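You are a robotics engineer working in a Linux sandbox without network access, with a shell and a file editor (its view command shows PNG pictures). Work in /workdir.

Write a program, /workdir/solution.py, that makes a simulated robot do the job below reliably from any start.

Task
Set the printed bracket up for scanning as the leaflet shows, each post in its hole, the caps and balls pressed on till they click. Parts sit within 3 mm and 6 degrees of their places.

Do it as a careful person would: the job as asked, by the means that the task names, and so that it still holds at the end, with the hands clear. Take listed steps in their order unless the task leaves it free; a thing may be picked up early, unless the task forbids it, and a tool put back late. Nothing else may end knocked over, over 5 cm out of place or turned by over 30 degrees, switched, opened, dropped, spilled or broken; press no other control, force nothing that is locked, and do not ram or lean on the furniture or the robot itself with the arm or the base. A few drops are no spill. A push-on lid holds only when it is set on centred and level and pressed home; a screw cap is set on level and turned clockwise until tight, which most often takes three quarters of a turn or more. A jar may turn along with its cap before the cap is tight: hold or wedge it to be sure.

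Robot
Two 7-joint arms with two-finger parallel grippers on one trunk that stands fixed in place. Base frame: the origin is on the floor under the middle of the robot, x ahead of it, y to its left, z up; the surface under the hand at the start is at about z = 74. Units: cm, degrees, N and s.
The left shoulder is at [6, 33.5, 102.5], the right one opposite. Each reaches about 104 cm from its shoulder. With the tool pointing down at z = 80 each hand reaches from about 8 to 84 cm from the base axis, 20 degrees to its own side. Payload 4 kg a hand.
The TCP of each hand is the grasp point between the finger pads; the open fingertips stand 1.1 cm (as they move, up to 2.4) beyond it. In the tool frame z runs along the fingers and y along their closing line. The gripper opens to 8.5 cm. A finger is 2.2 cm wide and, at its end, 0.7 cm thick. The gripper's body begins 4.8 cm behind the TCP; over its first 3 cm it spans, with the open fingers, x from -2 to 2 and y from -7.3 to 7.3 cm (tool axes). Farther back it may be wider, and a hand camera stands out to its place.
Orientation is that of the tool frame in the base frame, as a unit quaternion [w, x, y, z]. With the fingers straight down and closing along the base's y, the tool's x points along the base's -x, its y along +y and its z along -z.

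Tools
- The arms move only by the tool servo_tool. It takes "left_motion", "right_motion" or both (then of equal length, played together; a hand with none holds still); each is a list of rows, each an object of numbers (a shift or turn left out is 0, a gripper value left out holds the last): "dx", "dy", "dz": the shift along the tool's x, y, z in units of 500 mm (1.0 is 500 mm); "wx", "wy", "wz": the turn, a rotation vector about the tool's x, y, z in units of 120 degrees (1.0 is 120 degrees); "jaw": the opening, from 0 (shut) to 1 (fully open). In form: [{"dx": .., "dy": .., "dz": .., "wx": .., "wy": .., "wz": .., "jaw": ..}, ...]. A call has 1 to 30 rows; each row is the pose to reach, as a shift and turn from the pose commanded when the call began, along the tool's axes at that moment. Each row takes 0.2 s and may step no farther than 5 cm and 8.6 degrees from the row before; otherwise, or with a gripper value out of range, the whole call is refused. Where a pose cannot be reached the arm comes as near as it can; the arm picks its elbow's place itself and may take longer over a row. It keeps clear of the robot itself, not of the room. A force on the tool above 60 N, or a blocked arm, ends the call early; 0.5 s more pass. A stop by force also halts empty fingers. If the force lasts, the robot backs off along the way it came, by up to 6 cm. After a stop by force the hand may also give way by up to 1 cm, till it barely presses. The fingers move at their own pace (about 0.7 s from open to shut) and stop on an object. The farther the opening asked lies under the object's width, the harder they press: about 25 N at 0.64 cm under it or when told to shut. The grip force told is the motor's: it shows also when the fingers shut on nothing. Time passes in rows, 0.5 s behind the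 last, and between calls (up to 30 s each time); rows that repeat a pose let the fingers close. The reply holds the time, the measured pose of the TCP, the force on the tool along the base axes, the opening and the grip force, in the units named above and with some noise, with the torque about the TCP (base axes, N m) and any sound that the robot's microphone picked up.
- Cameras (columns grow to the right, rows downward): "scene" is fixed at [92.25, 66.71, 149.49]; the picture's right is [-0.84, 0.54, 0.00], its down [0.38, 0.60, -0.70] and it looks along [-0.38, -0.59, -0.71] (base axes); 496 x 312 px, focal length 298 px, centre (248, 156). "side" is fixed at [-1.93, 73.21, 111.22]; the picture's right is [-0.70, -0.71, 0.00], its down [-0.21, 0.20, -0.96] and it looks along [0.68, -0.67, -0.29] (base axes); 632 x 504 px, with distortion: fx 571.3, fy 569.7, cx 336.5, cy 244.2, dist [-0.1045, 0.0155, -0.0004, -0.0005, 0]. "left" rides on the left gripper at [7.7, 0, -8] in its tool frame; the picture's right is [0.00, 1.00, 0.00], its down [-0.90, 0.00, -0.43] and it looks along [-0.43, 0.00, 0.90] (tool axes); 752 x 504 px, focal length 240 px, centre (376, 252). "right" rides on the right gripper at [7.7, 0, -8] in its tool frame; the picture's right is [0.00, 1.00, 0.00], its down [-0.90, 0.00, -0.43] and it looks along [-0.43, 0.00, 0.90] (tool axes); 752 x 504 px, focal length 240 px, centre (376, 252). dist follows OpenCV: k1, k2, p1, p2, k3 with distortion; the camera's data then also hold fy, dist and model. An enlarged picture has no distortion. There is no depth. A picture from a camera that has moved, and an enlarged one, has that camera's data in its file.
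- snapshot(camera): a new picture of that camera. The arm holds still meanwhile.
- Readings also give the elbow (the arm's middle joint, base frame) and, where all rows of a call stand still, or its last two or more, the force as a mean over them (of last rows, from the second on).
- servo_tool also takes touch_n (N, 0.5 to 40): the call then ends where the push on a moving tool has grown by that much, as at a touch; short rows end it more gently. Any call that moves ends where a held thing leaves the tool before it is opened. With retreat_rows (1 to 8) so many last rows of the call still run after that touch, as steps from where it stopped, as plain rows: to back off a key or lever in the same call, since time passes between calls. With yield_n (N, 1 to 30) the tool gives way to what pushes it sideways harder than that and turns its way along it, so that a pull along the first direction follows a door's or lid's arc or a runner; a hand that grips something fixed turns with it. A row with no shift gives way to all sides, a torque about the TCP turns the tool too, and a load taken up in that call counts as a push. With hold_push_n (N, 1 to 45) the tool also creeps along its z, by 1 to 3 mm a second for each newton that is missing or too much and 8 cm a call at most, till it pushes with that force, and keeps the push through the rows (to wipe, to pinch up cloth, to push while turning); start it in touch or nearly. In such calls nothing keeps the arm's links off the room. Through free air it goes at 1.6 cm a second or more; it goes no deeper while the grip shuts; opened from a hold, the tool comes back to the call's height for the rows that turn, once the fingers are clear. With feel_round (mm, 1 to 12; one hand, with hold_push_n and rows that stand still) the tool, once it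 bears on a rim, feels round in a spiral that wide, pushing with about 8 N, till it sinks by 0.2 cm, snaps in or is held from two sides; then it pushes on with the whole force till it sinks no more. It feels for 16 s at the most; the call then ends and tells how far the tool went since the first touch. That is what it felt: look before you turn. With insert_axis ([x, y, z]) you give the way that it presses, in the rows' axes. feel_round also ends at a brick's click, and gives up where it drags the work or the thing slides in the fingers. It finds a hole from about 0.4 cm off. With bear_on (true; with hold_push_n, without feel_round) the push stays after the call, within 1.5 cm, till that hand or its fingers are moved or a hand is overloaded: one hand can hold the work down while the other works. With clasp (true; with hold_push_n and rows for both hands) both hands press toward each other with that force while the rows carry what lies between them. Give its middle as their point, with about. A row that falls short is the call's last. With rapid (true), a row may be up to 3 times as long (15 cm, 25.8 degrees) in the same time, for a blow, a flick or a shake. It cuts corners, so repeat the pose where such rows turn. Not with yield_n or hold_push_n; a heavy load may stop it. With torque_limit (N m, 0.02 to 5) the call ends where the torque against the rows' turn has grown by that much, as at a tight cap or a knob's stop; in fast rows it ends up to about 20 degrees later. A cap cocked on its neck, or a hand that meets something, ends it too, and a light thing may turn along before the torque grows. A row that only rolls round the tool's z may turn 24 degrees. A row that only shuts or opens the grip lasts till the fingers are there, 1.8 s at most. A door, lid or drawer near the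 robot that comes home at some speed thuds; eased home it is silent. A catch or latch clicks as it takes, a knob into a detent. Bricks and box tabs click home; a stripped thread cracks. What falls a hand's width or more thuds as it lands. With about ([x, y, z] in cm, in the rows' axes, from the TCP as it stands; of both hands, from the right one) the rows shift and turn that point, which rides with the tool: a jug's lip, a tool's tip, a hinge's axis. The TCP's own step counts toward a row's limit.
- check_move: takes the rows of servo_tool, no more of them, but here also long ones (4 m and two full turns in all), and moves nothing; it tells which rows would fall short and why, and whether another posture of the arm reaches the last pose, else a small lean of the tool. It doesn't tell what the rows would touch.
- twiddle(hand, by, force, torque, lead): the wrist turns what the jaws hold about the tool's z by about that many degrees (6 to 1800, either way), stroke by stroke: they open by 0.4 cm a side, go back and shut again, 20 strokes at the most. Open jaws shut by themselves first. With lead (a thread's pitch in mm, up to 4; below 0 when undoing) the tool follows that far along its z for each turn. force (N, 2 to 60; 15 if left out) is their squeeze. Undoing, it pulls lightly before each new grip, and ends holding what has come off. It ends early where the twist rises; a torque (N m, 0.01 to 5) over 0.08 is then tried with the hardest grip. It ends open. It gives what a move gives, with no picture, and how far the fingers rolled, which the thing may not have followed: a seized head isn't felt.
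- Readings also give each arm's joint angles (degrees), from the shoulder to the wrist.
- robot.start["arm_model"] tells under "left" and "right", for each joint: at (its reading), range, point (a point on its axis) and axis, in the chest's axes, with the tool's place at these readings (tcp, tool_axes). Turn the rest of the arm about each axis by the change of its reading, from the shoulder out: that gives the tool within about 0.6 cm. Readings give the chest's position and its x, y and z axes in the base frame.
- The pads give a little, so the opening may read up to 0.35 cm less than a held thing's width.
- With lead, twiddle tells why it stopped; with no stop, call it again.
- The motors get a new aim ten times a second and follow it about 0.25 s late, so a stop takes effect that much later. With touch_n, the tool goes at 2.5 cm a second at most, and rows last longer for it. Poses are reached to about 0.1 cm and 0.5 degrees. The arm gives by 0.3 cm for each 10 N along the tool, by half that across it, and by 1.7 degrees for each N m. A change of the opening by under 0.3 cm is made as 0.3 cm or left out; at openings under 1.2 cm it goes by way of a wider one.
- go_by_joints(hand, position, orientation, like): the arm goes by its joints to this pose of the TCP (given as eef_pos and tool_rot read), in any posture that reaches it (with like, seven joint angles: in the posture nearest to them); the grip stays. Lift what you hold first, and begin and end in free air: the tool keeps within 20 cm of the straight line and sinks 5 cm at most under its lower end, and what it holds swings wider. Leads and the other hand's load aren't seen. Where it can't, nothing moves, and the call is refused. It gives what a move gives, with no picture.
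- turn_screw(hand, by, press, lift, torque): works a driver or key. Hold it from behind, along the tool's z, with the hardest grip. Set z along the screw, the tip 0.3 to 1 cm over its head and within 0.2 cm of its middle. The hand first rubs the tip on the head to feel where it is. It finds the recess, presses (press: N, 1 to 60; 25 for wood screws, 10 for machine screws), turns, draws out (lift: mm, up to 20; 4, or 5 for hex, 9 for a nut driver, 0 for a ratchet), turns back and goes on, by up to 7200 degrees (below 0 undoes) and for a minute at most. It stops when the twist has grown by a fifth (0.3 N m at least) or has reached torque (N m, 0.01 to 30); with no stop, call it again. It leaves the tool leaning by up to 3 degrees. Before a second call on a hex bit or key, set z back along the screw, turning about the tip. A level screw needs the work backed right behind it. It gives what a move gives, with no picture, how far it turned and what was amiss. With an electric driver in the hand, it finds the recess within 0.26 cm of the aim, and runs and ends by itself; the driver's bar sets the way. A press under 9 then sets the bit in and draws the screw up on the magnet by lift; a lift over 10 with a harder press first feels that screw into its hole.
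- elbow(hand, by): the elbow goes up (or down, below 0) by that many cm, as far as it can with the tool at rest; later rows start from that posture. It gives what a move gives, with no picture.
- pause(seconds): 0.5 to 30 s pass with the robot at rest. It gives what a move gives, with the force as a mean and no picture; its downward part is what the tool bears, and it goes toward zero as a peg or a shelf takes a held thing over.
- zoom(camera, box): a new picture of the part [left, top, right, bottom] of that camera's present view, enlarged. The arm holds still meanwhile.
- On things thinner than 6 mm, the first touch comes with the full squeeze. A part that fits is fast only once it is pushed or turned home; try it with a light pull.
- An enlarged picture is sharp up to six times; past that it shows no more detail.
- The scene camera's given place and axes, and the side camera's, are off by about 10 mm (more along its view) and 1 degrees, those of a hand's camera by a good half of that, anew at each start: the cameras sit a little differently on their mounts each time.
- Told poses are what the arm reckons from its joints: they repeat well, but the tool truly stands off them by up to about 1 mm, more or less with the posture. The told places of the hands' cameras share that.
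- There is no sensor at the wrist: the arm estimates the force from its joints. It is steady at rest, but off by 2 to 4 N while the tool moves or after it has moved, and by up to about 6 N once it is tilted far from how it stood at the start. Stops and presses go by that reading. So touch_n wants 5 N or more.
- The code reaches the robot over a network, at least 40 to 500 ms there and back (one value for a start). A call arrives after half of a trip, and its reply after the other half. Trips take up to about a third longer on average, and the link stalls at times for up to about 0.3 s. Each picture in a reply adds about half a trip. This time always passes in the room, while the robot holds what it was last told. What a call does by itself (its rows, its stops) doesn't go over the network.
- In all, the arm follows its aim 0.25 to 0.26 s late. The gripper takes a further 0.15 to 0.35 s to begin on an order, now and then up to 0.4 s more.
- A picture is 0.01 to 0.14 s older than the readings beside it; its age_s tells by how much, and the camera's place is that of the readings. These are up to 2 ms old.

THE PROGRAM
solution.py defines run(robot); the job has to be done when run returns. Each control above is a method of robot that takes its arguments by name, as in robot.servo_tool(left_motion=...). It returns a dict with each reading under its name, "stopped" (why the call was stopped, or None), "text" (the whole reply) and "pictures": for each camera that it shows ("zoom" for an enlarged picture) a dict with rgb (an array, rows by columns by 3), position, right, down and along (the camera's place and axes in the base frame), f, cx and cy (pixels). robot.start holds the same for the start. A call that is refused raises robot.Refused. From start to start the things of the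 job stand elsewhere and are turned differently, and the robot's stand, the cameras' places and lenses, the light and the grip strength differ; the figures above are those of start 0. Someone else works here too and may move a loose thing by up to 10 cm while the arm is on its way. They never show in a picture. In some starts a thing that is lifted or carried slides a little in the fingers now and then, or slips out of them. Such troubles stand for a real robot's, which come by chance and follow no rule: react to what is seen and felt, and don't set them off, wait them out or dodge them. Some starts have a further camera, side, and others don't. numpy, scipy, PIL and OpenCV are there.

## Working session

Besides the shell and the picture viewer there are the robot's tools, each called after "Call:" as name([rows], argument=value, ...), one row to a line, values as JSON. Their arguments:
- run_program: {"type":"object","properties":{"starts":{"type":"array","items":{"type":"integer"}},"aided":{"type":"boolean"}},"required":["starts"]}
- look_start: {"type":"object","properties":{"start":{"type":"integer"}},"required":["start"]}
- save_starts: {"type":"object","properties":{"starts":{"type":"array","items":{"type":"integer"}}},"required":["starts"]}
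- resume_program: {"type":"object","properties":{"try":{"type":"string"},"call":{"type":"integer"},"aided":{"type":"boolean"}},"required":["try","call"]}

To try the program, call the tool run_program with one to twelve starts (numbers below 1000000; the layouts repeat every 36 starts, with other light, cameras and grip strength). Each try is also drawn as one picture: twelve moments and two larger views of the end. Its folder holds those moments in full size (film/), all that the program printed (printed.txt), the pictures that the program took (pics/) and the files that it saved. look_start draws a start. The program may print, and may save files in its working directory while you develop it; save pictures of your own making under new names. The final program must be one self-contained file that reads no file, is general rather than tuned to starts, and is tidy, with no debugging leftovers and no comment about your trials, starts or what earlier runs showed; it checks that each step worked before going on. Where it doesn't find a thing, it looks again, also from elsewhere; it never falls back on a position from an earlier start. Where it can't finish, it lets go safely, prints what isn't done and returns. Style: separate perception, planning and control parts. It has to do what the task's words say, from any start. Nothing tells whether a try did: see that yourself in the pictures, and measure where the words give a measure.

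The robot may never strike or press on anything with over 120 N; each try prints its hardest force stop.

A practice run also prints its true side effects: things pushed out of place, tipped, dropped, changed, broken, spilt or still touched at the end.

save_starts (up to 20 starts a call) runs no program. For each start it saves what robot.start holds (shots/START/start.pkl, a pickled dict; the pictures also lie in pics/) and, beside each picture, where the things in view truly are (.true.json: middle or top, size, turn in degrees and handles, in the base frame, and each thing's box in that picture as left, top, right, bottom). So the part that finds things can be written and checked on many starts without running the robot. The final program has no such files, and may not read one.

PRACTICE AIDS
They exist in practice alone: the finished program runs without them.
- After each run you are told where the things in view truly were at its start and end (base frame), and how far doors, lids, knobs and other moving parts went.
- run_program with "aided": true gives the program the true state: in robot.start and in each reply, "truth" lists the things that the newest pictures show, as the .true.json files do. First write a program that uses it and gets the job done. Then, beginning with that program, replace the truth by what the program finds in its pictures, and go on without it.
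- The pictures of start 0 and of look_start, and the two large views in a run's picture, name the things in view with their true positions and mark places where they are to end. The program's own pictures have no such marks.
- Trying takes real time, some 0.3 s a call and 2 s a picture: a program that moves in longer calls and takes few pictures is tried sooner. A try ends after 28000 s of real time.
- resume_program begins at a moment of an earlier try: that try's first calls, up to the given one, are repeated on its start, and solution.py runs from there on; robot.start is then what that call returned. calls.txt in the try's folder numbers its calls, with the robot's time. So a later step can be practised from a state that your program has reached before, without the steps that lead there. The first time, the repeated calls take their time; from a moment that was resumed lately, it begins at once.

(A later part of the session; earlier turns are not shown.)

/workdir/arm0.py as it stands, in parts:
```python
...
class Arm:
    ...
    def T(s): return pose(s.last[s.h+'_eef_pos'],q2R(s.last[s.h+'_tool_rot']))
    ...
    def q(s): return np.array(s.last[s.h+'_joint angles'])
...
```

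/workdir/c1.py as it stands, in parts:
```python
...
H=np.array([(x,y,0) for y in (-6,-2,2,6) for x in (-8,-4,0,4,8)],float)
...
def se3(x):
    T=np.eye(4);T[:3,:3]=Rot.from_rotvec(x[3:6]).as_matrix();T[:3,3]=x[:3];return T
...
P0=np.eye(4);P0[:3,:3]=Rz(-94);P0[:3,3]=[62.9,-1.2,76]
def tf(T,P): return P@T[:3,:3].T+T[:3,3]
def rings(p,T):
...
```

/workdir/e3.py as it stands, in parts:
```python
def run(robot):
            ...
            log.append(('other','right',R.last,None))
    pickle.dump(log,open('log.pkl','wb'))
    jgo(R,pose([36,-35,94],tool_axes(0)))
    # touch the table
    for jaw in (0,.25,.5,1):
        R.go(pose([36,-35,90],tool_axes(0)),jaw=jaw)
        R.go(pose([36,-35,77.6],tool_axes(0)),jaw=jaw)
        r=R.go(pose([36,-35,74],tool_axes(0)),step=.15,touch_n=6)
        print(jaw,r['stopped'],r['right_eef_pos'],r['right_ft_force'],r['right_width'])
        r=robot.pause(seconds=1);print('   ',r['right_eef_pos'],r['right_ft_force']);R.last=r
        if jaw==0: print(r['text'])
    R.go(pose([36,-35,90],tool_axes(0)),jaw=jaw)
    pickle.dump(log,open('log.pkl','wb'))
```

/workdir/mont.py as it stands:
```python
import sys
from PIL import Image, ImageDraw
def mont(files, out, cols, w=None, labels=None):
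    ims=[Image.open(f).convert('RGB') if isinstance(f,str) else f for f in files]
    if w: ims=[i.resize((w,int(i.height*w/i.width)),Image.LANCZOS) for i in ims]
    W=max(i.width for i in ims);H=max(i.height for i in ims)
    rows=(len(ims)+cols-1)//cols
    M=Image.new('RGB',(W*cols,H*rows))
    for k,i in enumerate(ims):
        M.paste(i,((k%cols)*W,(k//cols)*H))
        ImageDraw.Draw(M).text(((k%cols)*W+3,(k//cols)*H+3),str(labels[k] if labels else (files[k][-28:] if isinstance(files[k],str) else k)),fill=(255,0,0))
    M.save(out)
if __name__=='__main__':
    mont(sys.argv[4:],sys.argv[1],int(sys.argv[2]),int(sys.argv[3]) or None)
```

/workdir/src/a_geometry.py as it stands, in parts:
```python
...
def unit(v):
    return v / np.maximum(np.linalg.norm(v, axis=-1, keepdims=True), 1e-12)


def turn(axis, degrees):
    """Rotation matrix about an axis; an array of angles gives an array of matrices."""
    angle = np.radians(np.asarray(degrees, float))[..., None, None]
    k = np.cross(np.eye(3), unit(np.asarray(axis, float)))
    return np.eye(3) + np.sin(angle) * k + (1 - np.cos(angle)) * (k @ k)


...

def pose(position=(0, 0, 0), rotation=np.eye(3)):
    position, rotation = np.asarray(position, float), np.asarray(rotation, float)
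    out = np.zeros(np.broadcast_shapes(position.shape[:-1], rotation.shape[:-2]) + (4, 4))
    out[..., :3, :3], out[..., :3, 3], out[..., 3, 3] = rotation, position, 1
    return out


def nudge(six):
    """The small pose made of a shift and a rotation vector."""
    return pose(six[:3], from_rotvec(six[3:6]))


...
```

View /workdir/v/a.png

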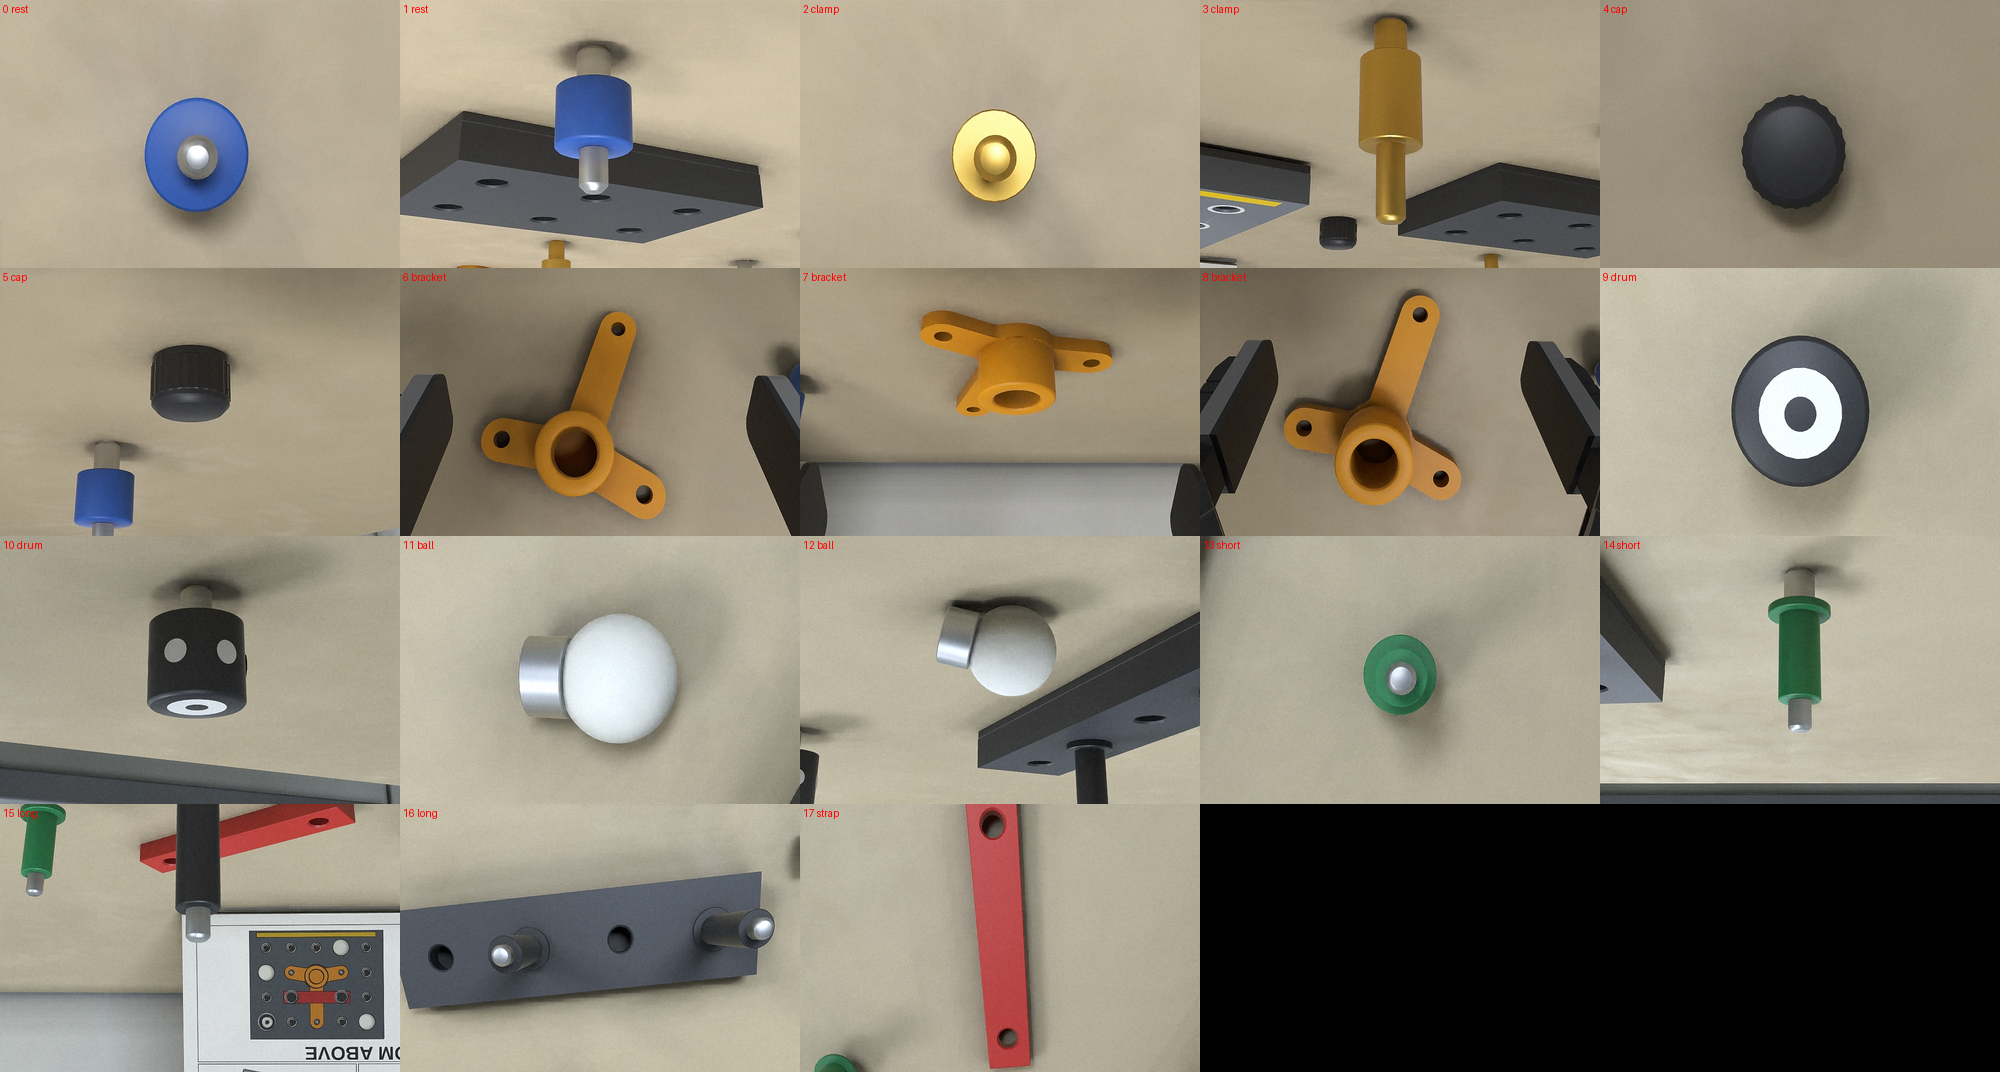

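View /workdir/v/b.png

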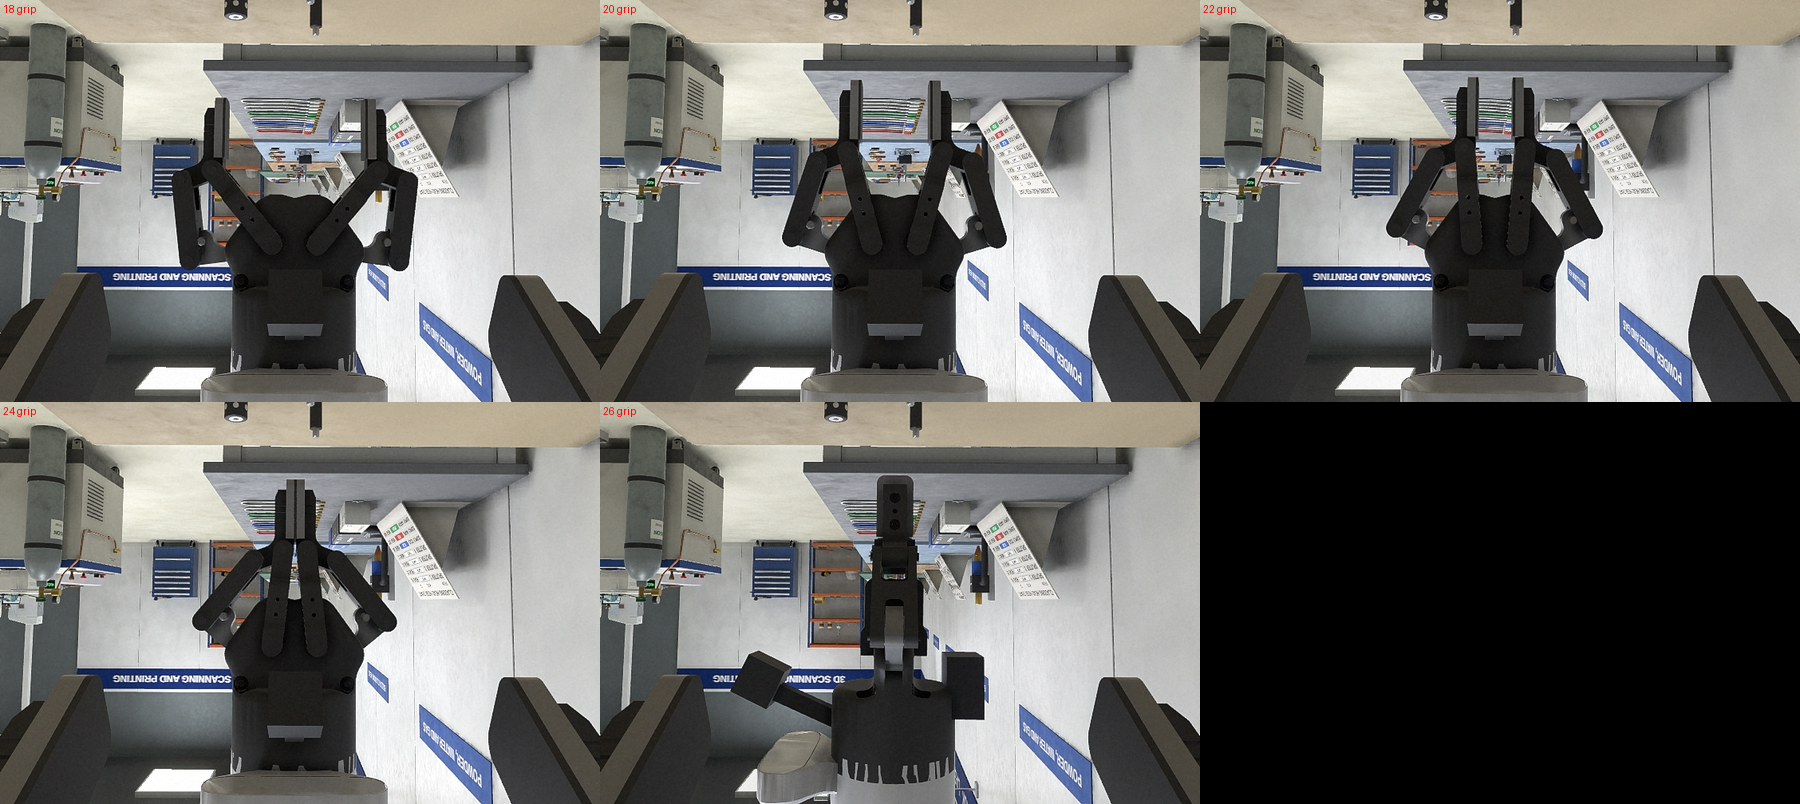

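```bash
cd /workdir; cat > m1.py <<'E'
exec(open('src/a_geometry.py').read())
import pickle
from PIL import Image
from mont import mont
log=pickle.load(open('runs/007_start0/log.pkl','rb'))
DC={'left':nudge([-0.285,-0.52,1.25,0.28,0.5,0.1]),'right':nudge([-0.107,-0.68,1.25,-0.28,-0.16,0.42])}
def camT(p,h):
    M=np.stack([p['right'],p['down'],p['along']],1);U,_,V=np.linalg.svd(M);return pose(p['position'],U@V)@DC[h]
def pr(p,T,P):
    c=(P-T[:3,3])@T[:3,:3];return c[...,:2]/c[...,2:]*p['f']+[p['cx'],p['cy']]
def rect(p,T,o,a,b,ra,rb,k,grid=1):
    A,B=np.meshgrid(np.arange(ra[0],ra[1],1/k),np.arange(rb[0],rb[1],1/k))
    uv=pr(p,T,o+A[...,None]*a+B[...,None]*b)-.5
    im=cv2.remap(p['rgb'],uv[...,0].astype('f4'),uv[...,1].astype('f4'),cv2.INTER_CUBIC)
    im=(255*(im/255.)**.6).astype('u1');ov=im.copy()
    for x in np.arange(np.ceil(ra[0]),ra[1],grid):
        cv2.line(ov,(int((x-ra[0])*k),0),(int((x-ra[0])*k),9999),(255,0,0) if x==0 else (0,200,255),1);cv2.putText(im,f'{x:g}',(int((x-ra[0])*k),22),0,.35,(255,0,0))
    for y in np.arange(np.ceil(rb[0]),rb[1],grid):
        cv2.line(ov,(0,int((y-rb[0])*k)),(9999,int((y-rb[0])*k)),(255,0,0) if y==0 else (0,200,255),1);cv2.putText(im,f'{y:g}',(0,int((y-rb[0])*k)),0,.35,(255,0,0))
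    return Image.fromarray((im*.6+ov*.4).astype('u1'))
def q2R(q): return Rotation.from_quat([q[1],q[2],q[3],q[0]]).as_matrix()
if __name__=='__main__':
  ims=[]
  for i in (20,22,26):
    p=log[i][3];r=log[i+1][2];T=pose(r['right_eef_pos'],q2R(r['right_tool_rot']))
    ims.append(rect(p,camT(p,'left'),T[:3,3],T[:3,1] if i<26 else T[:3,0],T[:3,2],(-9,9) if i<26 else (-7,11),(-19,4),36))
  mont(ims,'v/a.png',3)
E
python3 m1.py
```

```text
(no output)
```

View /workdir/v/a.png

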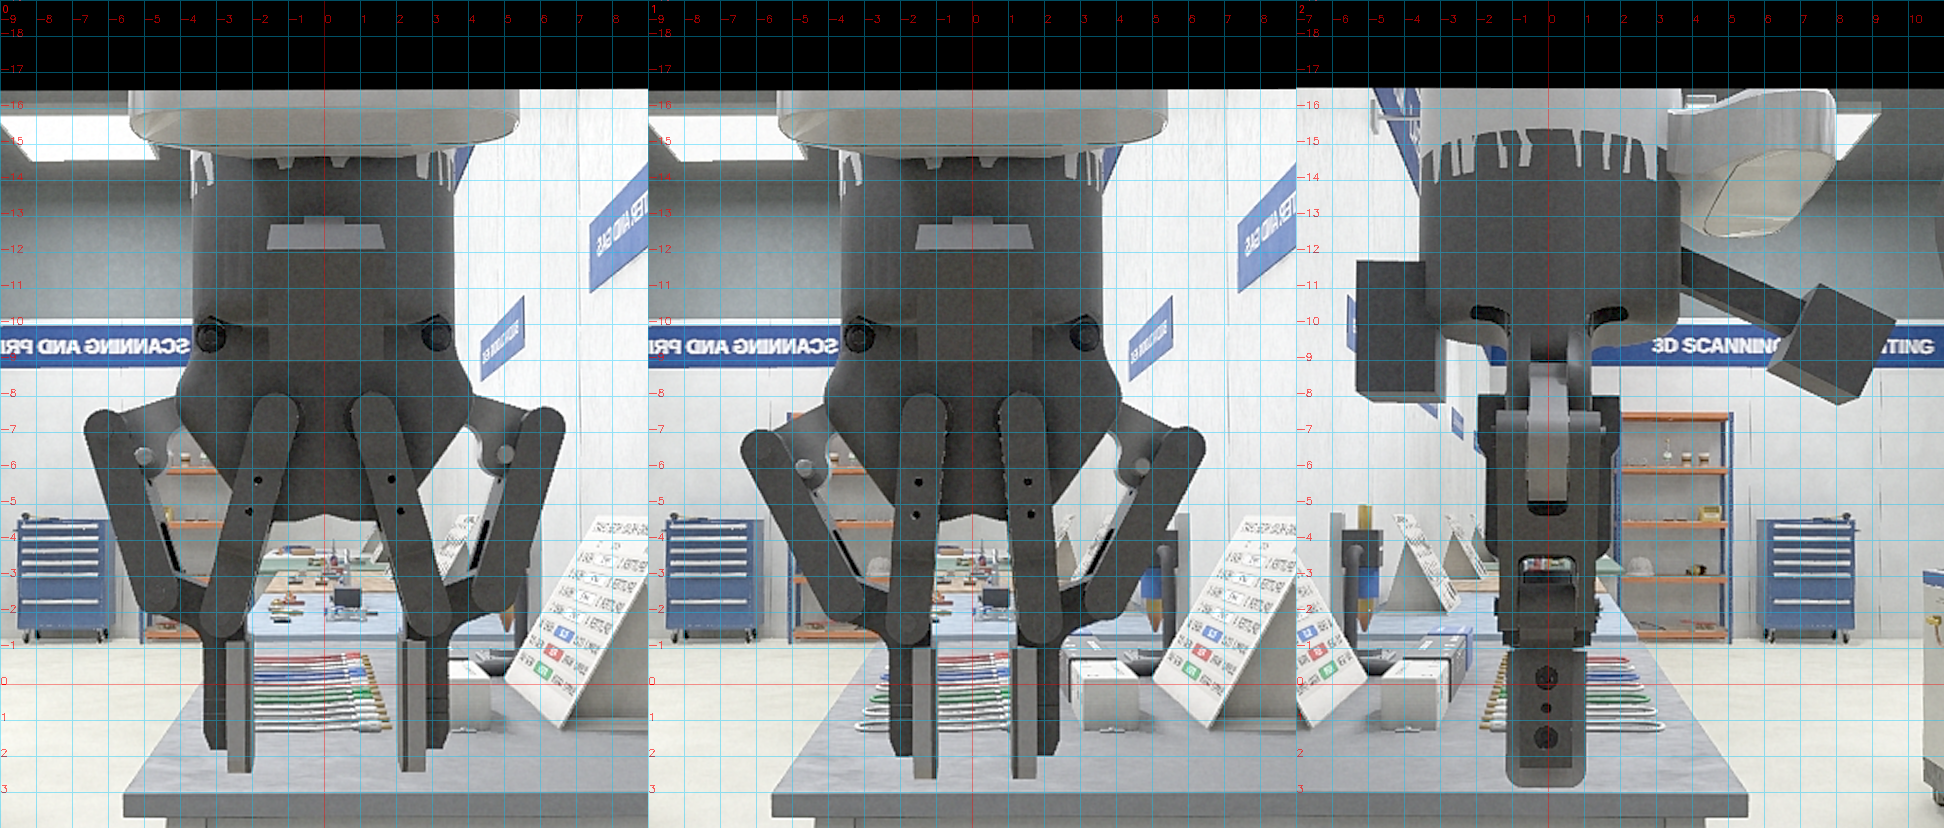

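```bash
cd /workdir; cat > m2.py <<'E'
from m1 import *
ims=[]
for i,P in ((1,[43.1,19.5,74]),(3,[39.9,6.3,74]),(5,[59.1,45.1,74]),(10,[47.4,-45.3,74]),(14,[65.9,-31.2,74])):
    _,h,_,p=log[i];T=camT(p,h);P=np.array(P);d=unit((P-T[:3,3])*[1,1,0])
    ims.append(rect(p,T,P,np.cross(d,Z),-Z,(-2,2),(-6.5,1),90,.5))
mont(ims,'v/a.png',5)
ims=[]
for i,P,a,ra,rb,k in ((6,[86.6,34.3,74.8],-109,(-6,6),(-7,7),60),(8,[86.6,34.3,77.4],-109,(-6,6),(-7,7),60),(17,[69.8,-22.2,75],125+90,(-2,2),(-7,7),60)):
    _,h,_,p=log[i];T=camT(p,h);P=np.array(P);R=turn(Z,a)
    ims.append(rect(p,T,P,R[:,0],-R[:,1],ra,rb,k,1))
mont(ims,'v/b.png',3)
E
python3 m2.py
```

```text
(no output)
```

View /workdir/v/a.png

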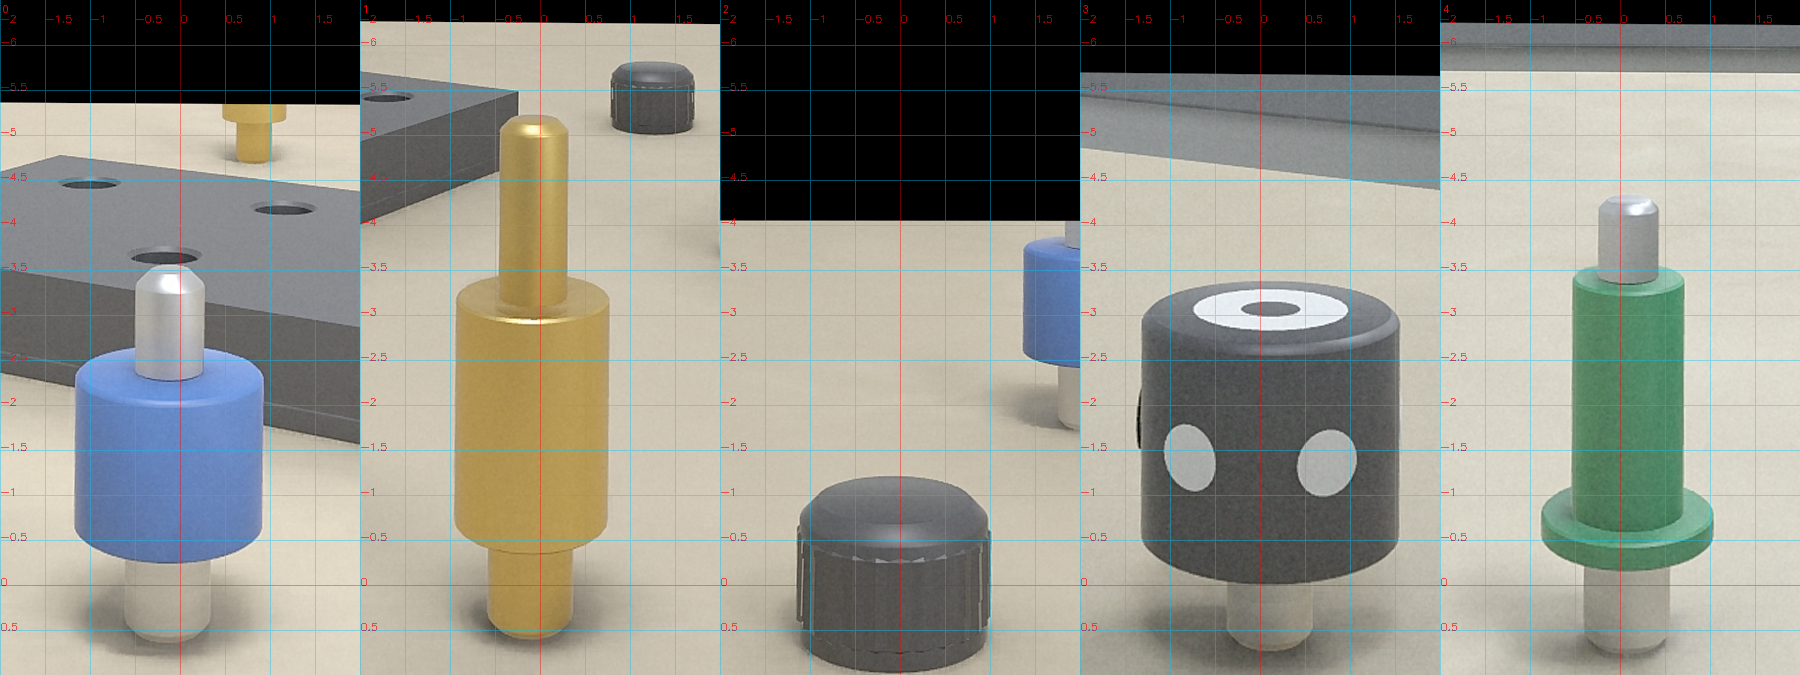

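View /workdir/v/b.png

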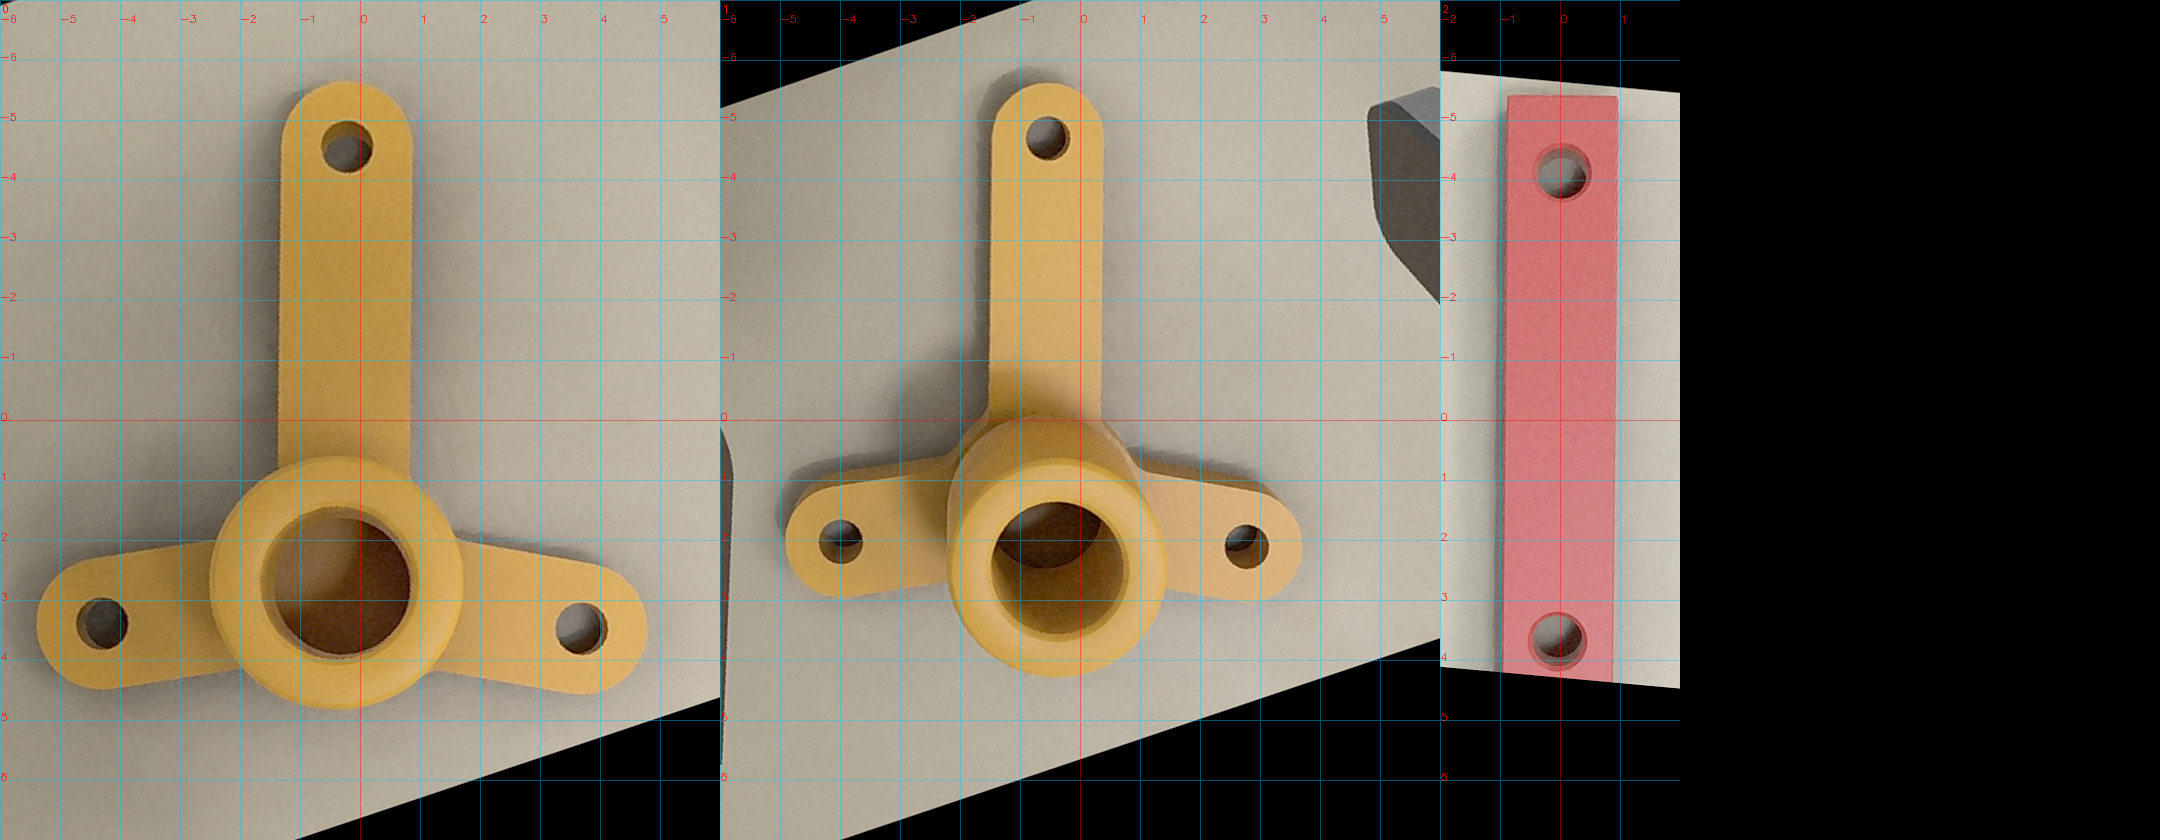

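```bash
cd /workdir; cat > c2.py <<'E'
import c1
from c1 import *
c1.H*=1.05
for hand in ('left','right'):
    obs=[]
    for tag,h,r,z in log:
        if h!=hand: continue
        p=z['pictures']['zoom'];T=camT(p);o=rings(p,T)
        obs.append((p,T,H[[a[0] for a in o]],np.array([a[1] for a in o])))
    print('ring r',np.mean([a[2] for a in o]))
    def res(x,ob):
        x=np.r_[x,np.zeros(15-len(x))]
        D=se3(x[:6]);Pl=P0@se3(x[6:12]);o=[(pr(dict(p,f=p['f']*(1+x[14])),T@D,tf(Pl,h*[1+x[12],1+x[13],1]))-uv)*240/p['f'] for p,T,h,uv in ob]
        return np.concatenate(o).ravel()
    for n in (12,14,15):
        s=least_squares(res,np.zeros(n),args=(obs,));x=s.x
        print(hand,n,'cam',x[:3],np.degrees(x[3:6]),'plate',(P0@se3(x[6:12]))[:3,3],np.degrees(x[9:12]),'s',x[12:],'rms',np.std(s.fun))
        if n==12: D=se3(x[:6]);Pl=P0@se3(x[6:12])
    for p,T,h,uv in obs:
        s=least_squares(lambda y:(pr(p,T@D,tf(Pl@se3(y),h))-uv).ravel(),np.zeros(6))
        print('   ',len(h),(Pl@se3(s.x))[:3,3]-Pl[:3,3],np.degrees(s.x[3:]),np.std(s.fun).round(3))
E
python3 c2.py
```

```text
ring r 0.8693496982041481
left 12 cam [-0.315 -0.295 -0.06 ] [ 0.269  0.563 -0.649] plate [62.82  -1.133 75.916] [-0.06  -0.119  0.858] s [] rms 0.13455943730261766
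left 14 cam [-0.303 -0.396  0.515] [ 0.27   0.545 -0.618] plate [62.82  -1.137 75.91 ] [-0.058 -0.112  0.823] s [-0.021 -0.021] rms 0.13279789002560316
left 15 cam [-0.303 -0.397  0.482] [ 0.268  0.545 -0.623] plate [62.82  -1.137 75.909] [-0.058 -0.111  0.828] s [-0.021 -0.02   0.001] rms 0.1327008541011323
    20 [-0.003 -0.014 -0.001] [-0.003  0.113  0.016] 0.035
    19 [0.019 0.011 0.019] [0.064 0.107 0.023] 0.03
    20 [-0.016 -0.013  0.021] [0.024 0.139 0.007] 0.035
    19 [-0.002 -0.03  -0.032] [-0.048  0.088  0.003] 0.03
    20 [ 0.005 -0.001  0.016] [-0.059  0.072  0.004] 0.04
    19 [-0.003  0.004 -0.01 ] [-0.036  0.059 -0.002] 0.032
    20 [0.005 0.006 0.025] [0.005 0.026 0.001] 0.04
    20 [ 0.014 -0.022  0.012] [0.022 0.051 0.015] 0.031
    19 [ 0.016  0.014 -0.006] [-0.157 -0.059 -0.033] 0.028
    19 [-0.025  0.023 -0.001] [0.064 0.04  0.009] 0.033
    19 [ 0.018  0.01  -0.018] [-0.041  0.005  0.022] 0.024
    20 [ 0.007 -0.017 -0.003] [-0.086  0.142 -0.003] 0.037
    20 [ 0.005  0.035 -0.031] [ 0.027 -0.021  0.007] 0.034
ring r 0.8580928164120243
right 12 cam [-0.152 -0.403 -0.05 ] [-0.243 -0.058  0.375] plate [62.817 -1.175 75.77 ] [-0.097 -0.018  0.069] s [] rms 0.18604007446677143
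right 14 cam [-0.147 -0.437  0.117] [-0.248 -0.07   0.379] plate [62.816 -1.177 75.765] [-0.089 -0.021  0.061] s [-0.006 -0.006] rms 0.1847111435600633
right 15 cam [-0.147 -0.444  0.041] [-0.25  -0.069  0.384] plate [62.816 -1.177 75.759] [-0.095 -0.028  0.054] s [-0.007 -0.007  0.004] rms 0.18395923467309325
    20 [ 0.007 -0.008  0.022] [ 0.019  0.006 -0.023] 0.029
    19 [ 0.005 -0.011  0.011] [-0.065  0.009 -0.021] 0.03
    20 [-0.003  0.011  0.008] [ 0.021  0.015 -0.011] 0.037
    19 [ 0.006 -0.008  0.03 ] [ 0.076 -0.021 -0.02 ] 0.027
    20 [0.001 0.03  0.005] [ 0.058 -0.087 -0.02 ] 0.038
    19 [ 0.025 -0.025  0.004] [ 0.073 -0.012 -0.018] 0.029
    20 [ 0.002 -0.012 -0.011] [ 0.013 -0.018 -0.003] 0.032
    19 [-0.009 -0.01  -0.014] [-0.042  0.025  0.01 ] 0.034
    19 [ 0.011 -0.011  0.001] [-0.066  0.024  0.027] 0.034
    19 [ 0.01 -0.   -0.  ] [-0.079  0.017  0.034] 0.04
    19 [ 0.009 -0.007 -0.019] [-0.073  0.01   0.035] 0.037
    19 [-0.049  0.029 -0.019] [-0.229  0.011  0.082] 0.028
    20 [0.026 0.023 0.025] [ 0.037 -0.073  0.014] 0.031
    20 [ 0.018 -0.02  -0.036] [0.029 0.155 0.086] 0.03
    19 [-0.025  0.016  0.   ] [ 0.024 -0.007  0.024] 0.029
    20 [-0.036  0.033 -0.023] [-0.139 -0.008 -0.001] 0.027
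    19 [ 0.029 -0.021  0.014] [ 0.175 -0.12   0.033] 0.03
```

```bash
cd /workdir; sed -i "s/^DC=.*/DC={'left':nudge([-0.30,-0.27,-0.12,0.27,0.3,0.1]),'right':nudge([-0.152,-0.33,-0.23,-0.25,-0.06,0.38])}/" m1.py; cat > m3.py <<'E'
import m1
from m1 import *
import c1
c1.H*=1.05
l5=c1.log
ims=[]
for k in (0,13):
    p=l5[k][3]['pictures']['zoom'];T=c1.camT(p);o=c1.rings(p,T)
    h=c1.H[[a[0] for a in o]];uv=np.array([a[1] for a in o])
    s=least_squares(lambda y:(c1.pr(p,T,c1.tf(c1.P0@c1.se3(y),h))-uv).ravel(),np.zeros(6));P=c1.P0@c1.se3(s.x)
    ims.append(rect(p,T,P[:3,3],P[:3,0],-P[:3,1],(-12,12),(-10,10),40,1))
mont(ims,'v/c.png',2)
E
python3 m3.py; python3 m2.py
```

```text
(no output)
```

View /workdir/v/c.png

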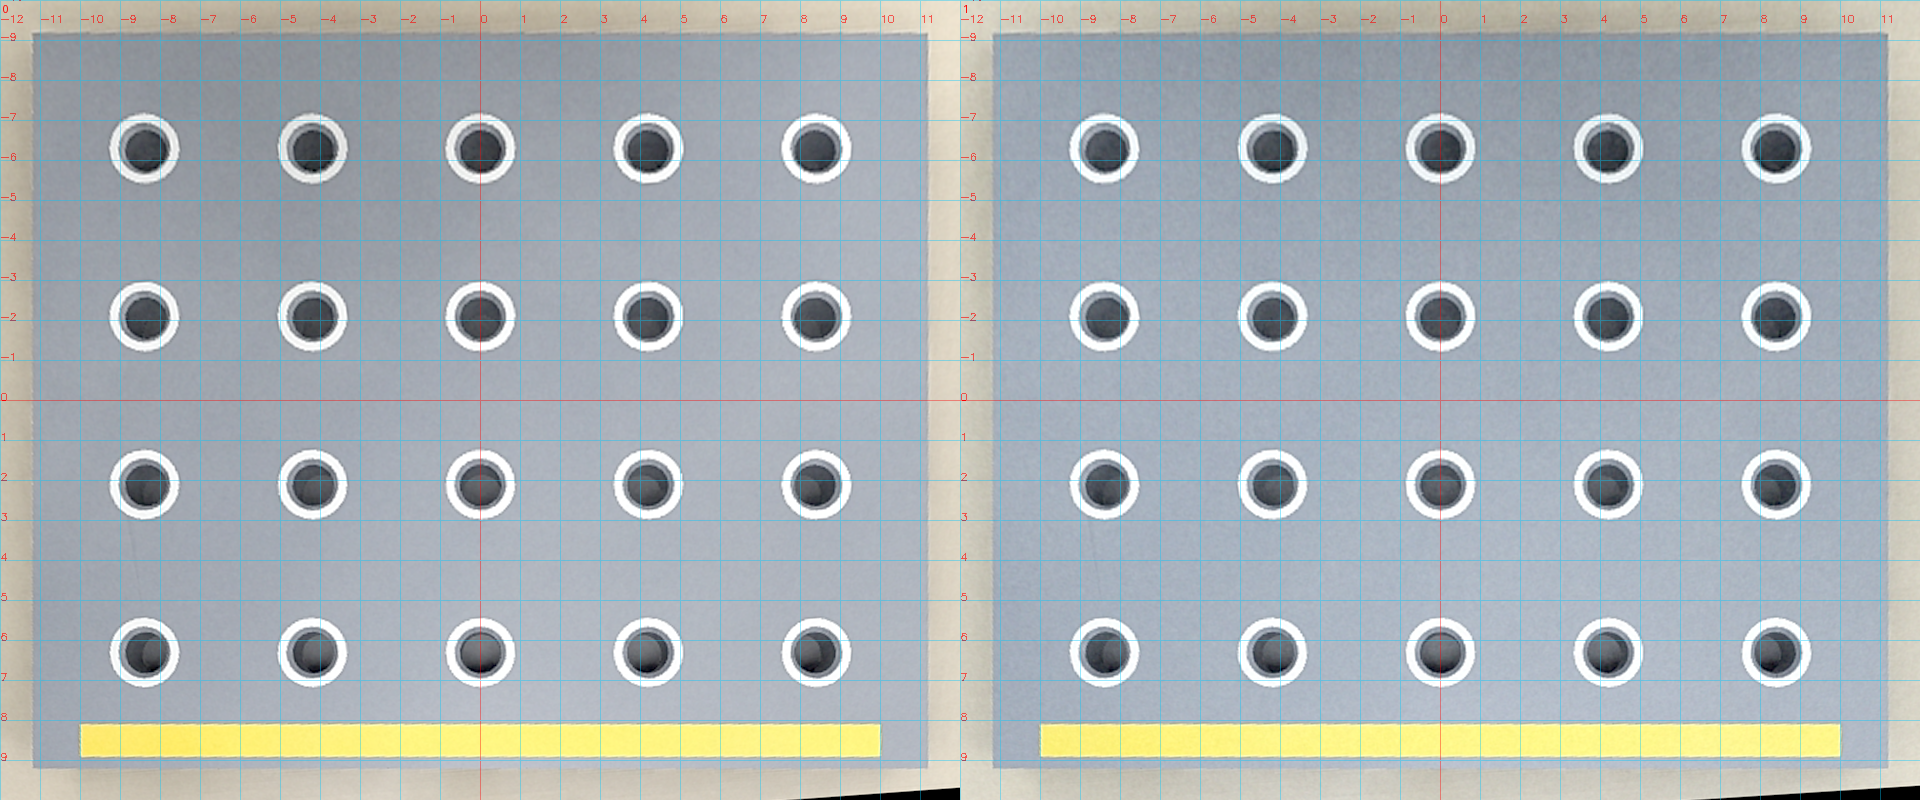

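View /workdir/v/a.png

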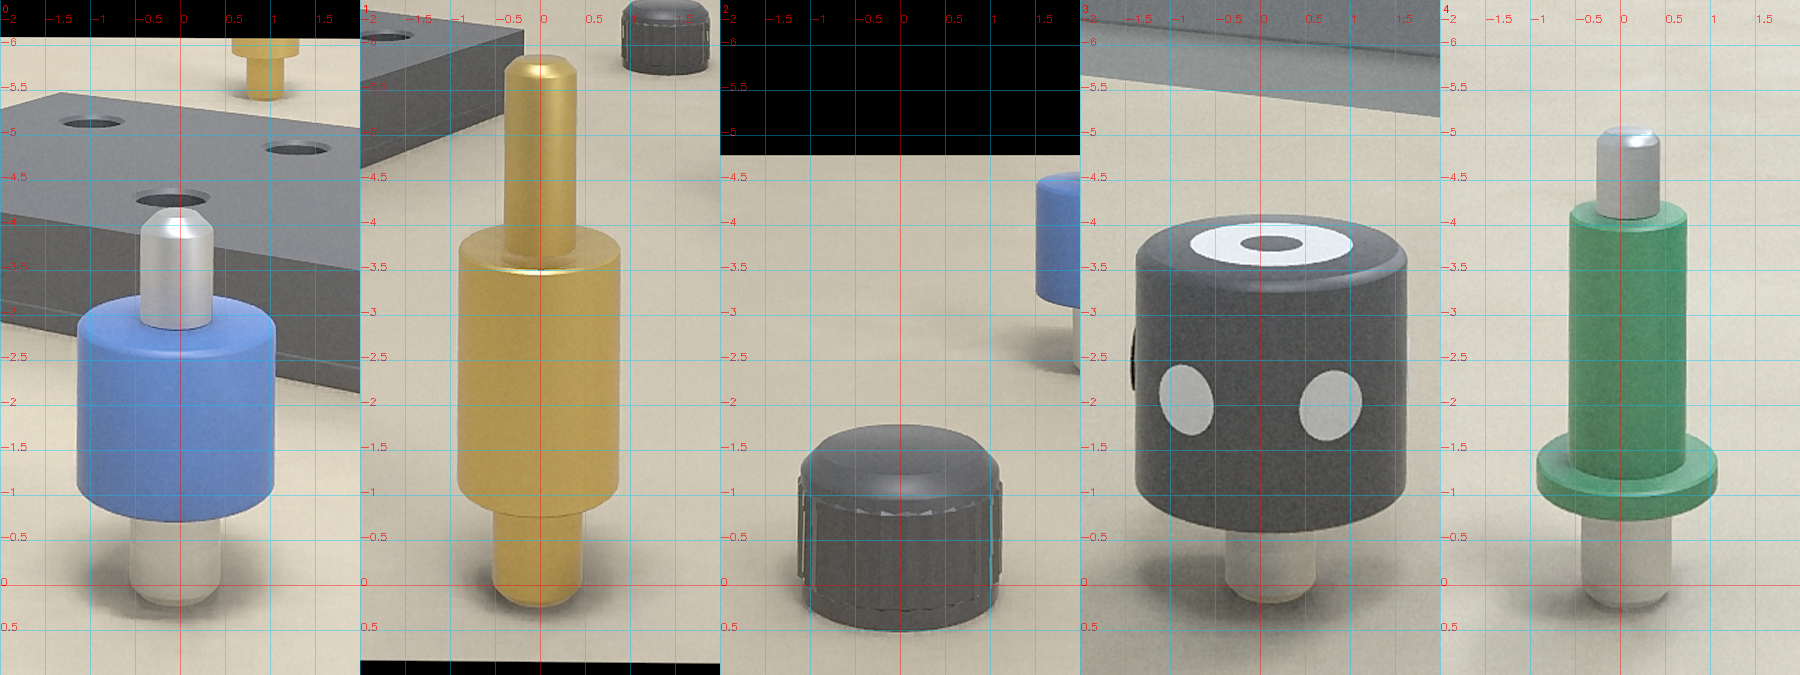

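```bash
cd /workdir; cat > col.py <<'E'
import pickle,json,numpy as np,cv2,collections
np.set_printoptions(precision=2,suppress=True,linewidth=200)
S=collections.defaultdict(list)
for s in range(36):
    d=pickle.load(open(f'shots/{s}/start.pkl','rb'))
    for h in ('left','right'):
        im=d['pictures'][h]['rgb'].astype('f4');tab=np.median(im[100:290,200:550].reshape(-1,3),0)
        S['tabrgb'].append(tab)
        l=np.log((cv2.GaussianBlur(im,(0,0),.7)+6)/(tab+6));F=np.stack([l[...,1],l[...,0]-l[...,1],l[...,2]-l[...,1]],-1)
        m=(np.abs(F[...,1])<.12)&(np.abs(F[...,2])<.15);m[300:]=0;m[:,:150]=0;m[:,600:]=0;m[:60]=0
        S['table'].append(F[m][::200])
        for t in json.load(open(f'shots/{s}/pics/000_{h}.true.json'))['things']:
            if 'box' not in t: continue
            a,b,c,e=t['box']
            if e>295 or a<100 or c>650: continue
            f=F[b:e,a:c];dist=np.hypot(f[...,1],f[...,2])*(1 if 'cap' not in t['name'] else 0)+np.abs(f[...,0])*(.7 if t['name'] in('clamp cap','target drum','reference ball','long stem') else .1)
            mk=(dist>.5*np.percentile(dist,85)).astype('u1');mk=cv2.erode(mk,np.ones((3,3)))>0
            if mk.sum(): S[t['name']].append(f[mk][::max(1,mk.sum()//60)])
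for k,v in S.items():
    v=np.concatenate(v) if k!='tabrgb' else np.array(v)
    print(k,len(v));print(np.percentile(v,[2,10,50,90,98],axis=0).T)
E
python3 col.py
```

```text
tabrgb 72
[[128.84 134.2  160.5  185.9  202.64]
 [118.42 124.1  146.5  167.9  182.64]
 [ 92.   102.   118.   138.9  156.58]]
table 33552
[[-0.63 -0.21  0.03  0.14  0.21]
 [-0.05 -0.01 -0.    0.01  0.02]
 [-0.08 -0.03  0.    0.03  0.09]]
rest post 7044
[[-1.08 -0.97 -0.68 -0.4  -0.26]
 [-0.52 -0.48 -0.38 -0.26 -0.18]
 [ 0.46  0.56  0.67  0.73  0.76]]
clamp post 4174
[[-0.67 -0.55 -0.39  0.05  0.33]
 [ 0.05  0.11  0.2   0.23  0.26]
 [-0.96 -0.8  -0.63 -0.45 -0.33]]
clamp cap 3899
[[-1.62 -1.39 -1.03 -0.68 -0.52]
 [-0.1  -0.09 -0.06  0.    0.03]
 [-0.05  0.01  0.16  0.2   0.22]]
reference ball 3322
[[-0.78 -0.5   0.25  0.39  0.45]
 [-0.1  -0.08 -0.07 -0.01  0.01]
 [-0.05  0.01  0.14  0.17  0.19]]
long stem 4280
[[-1.79 -1.52 -1.12 -0.83 -0.71]
 [-0.12 -0.11 -0.08 -0.03 -0.  ]
 [ 0.03  0.08  0.17  0.22  0.24]]
target drum 2019
[[-1.48 -1.35 -1.06 -0.51  0.5 ]
 [-0.1  -0.09 -0.04  0.01  0.02]
 [-0.04 -0.01  0.1   0.18  0.2 ]]
clamp strap 1250
[[-1.9  -1.33 -0.95 -0.57 -0.5 ]
 [ 0.64  0.71  0.89  0.99  1.14]
 [-0.08  0.02  0.09  0.13  0.15]]
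hole plate 610
[[-1.43 -0.39 -0.21  0.09  0.3 ]
 [-0.14 -0.13 -0.12 -0.08  0.04]
 [-0.8   0.11  0.19  0.24  0.25]]
short stem 1537
[[-1.   -0.8  -0.57 -0.29 -0.16]
 [-0.88 -0.82 -0.69 -0.53 -0.46]
 [-0.43 -0.36 -0.29 -0.18 -0.13]]
printed bracket 245
[[-1.17 -0.65 -0.14  0.07  0.09]
 [ 0.2   0.23  0.28  0.38  0.49]
 [-1.54 -1.32 -0.88 -0.49 -0.4 ]]
```

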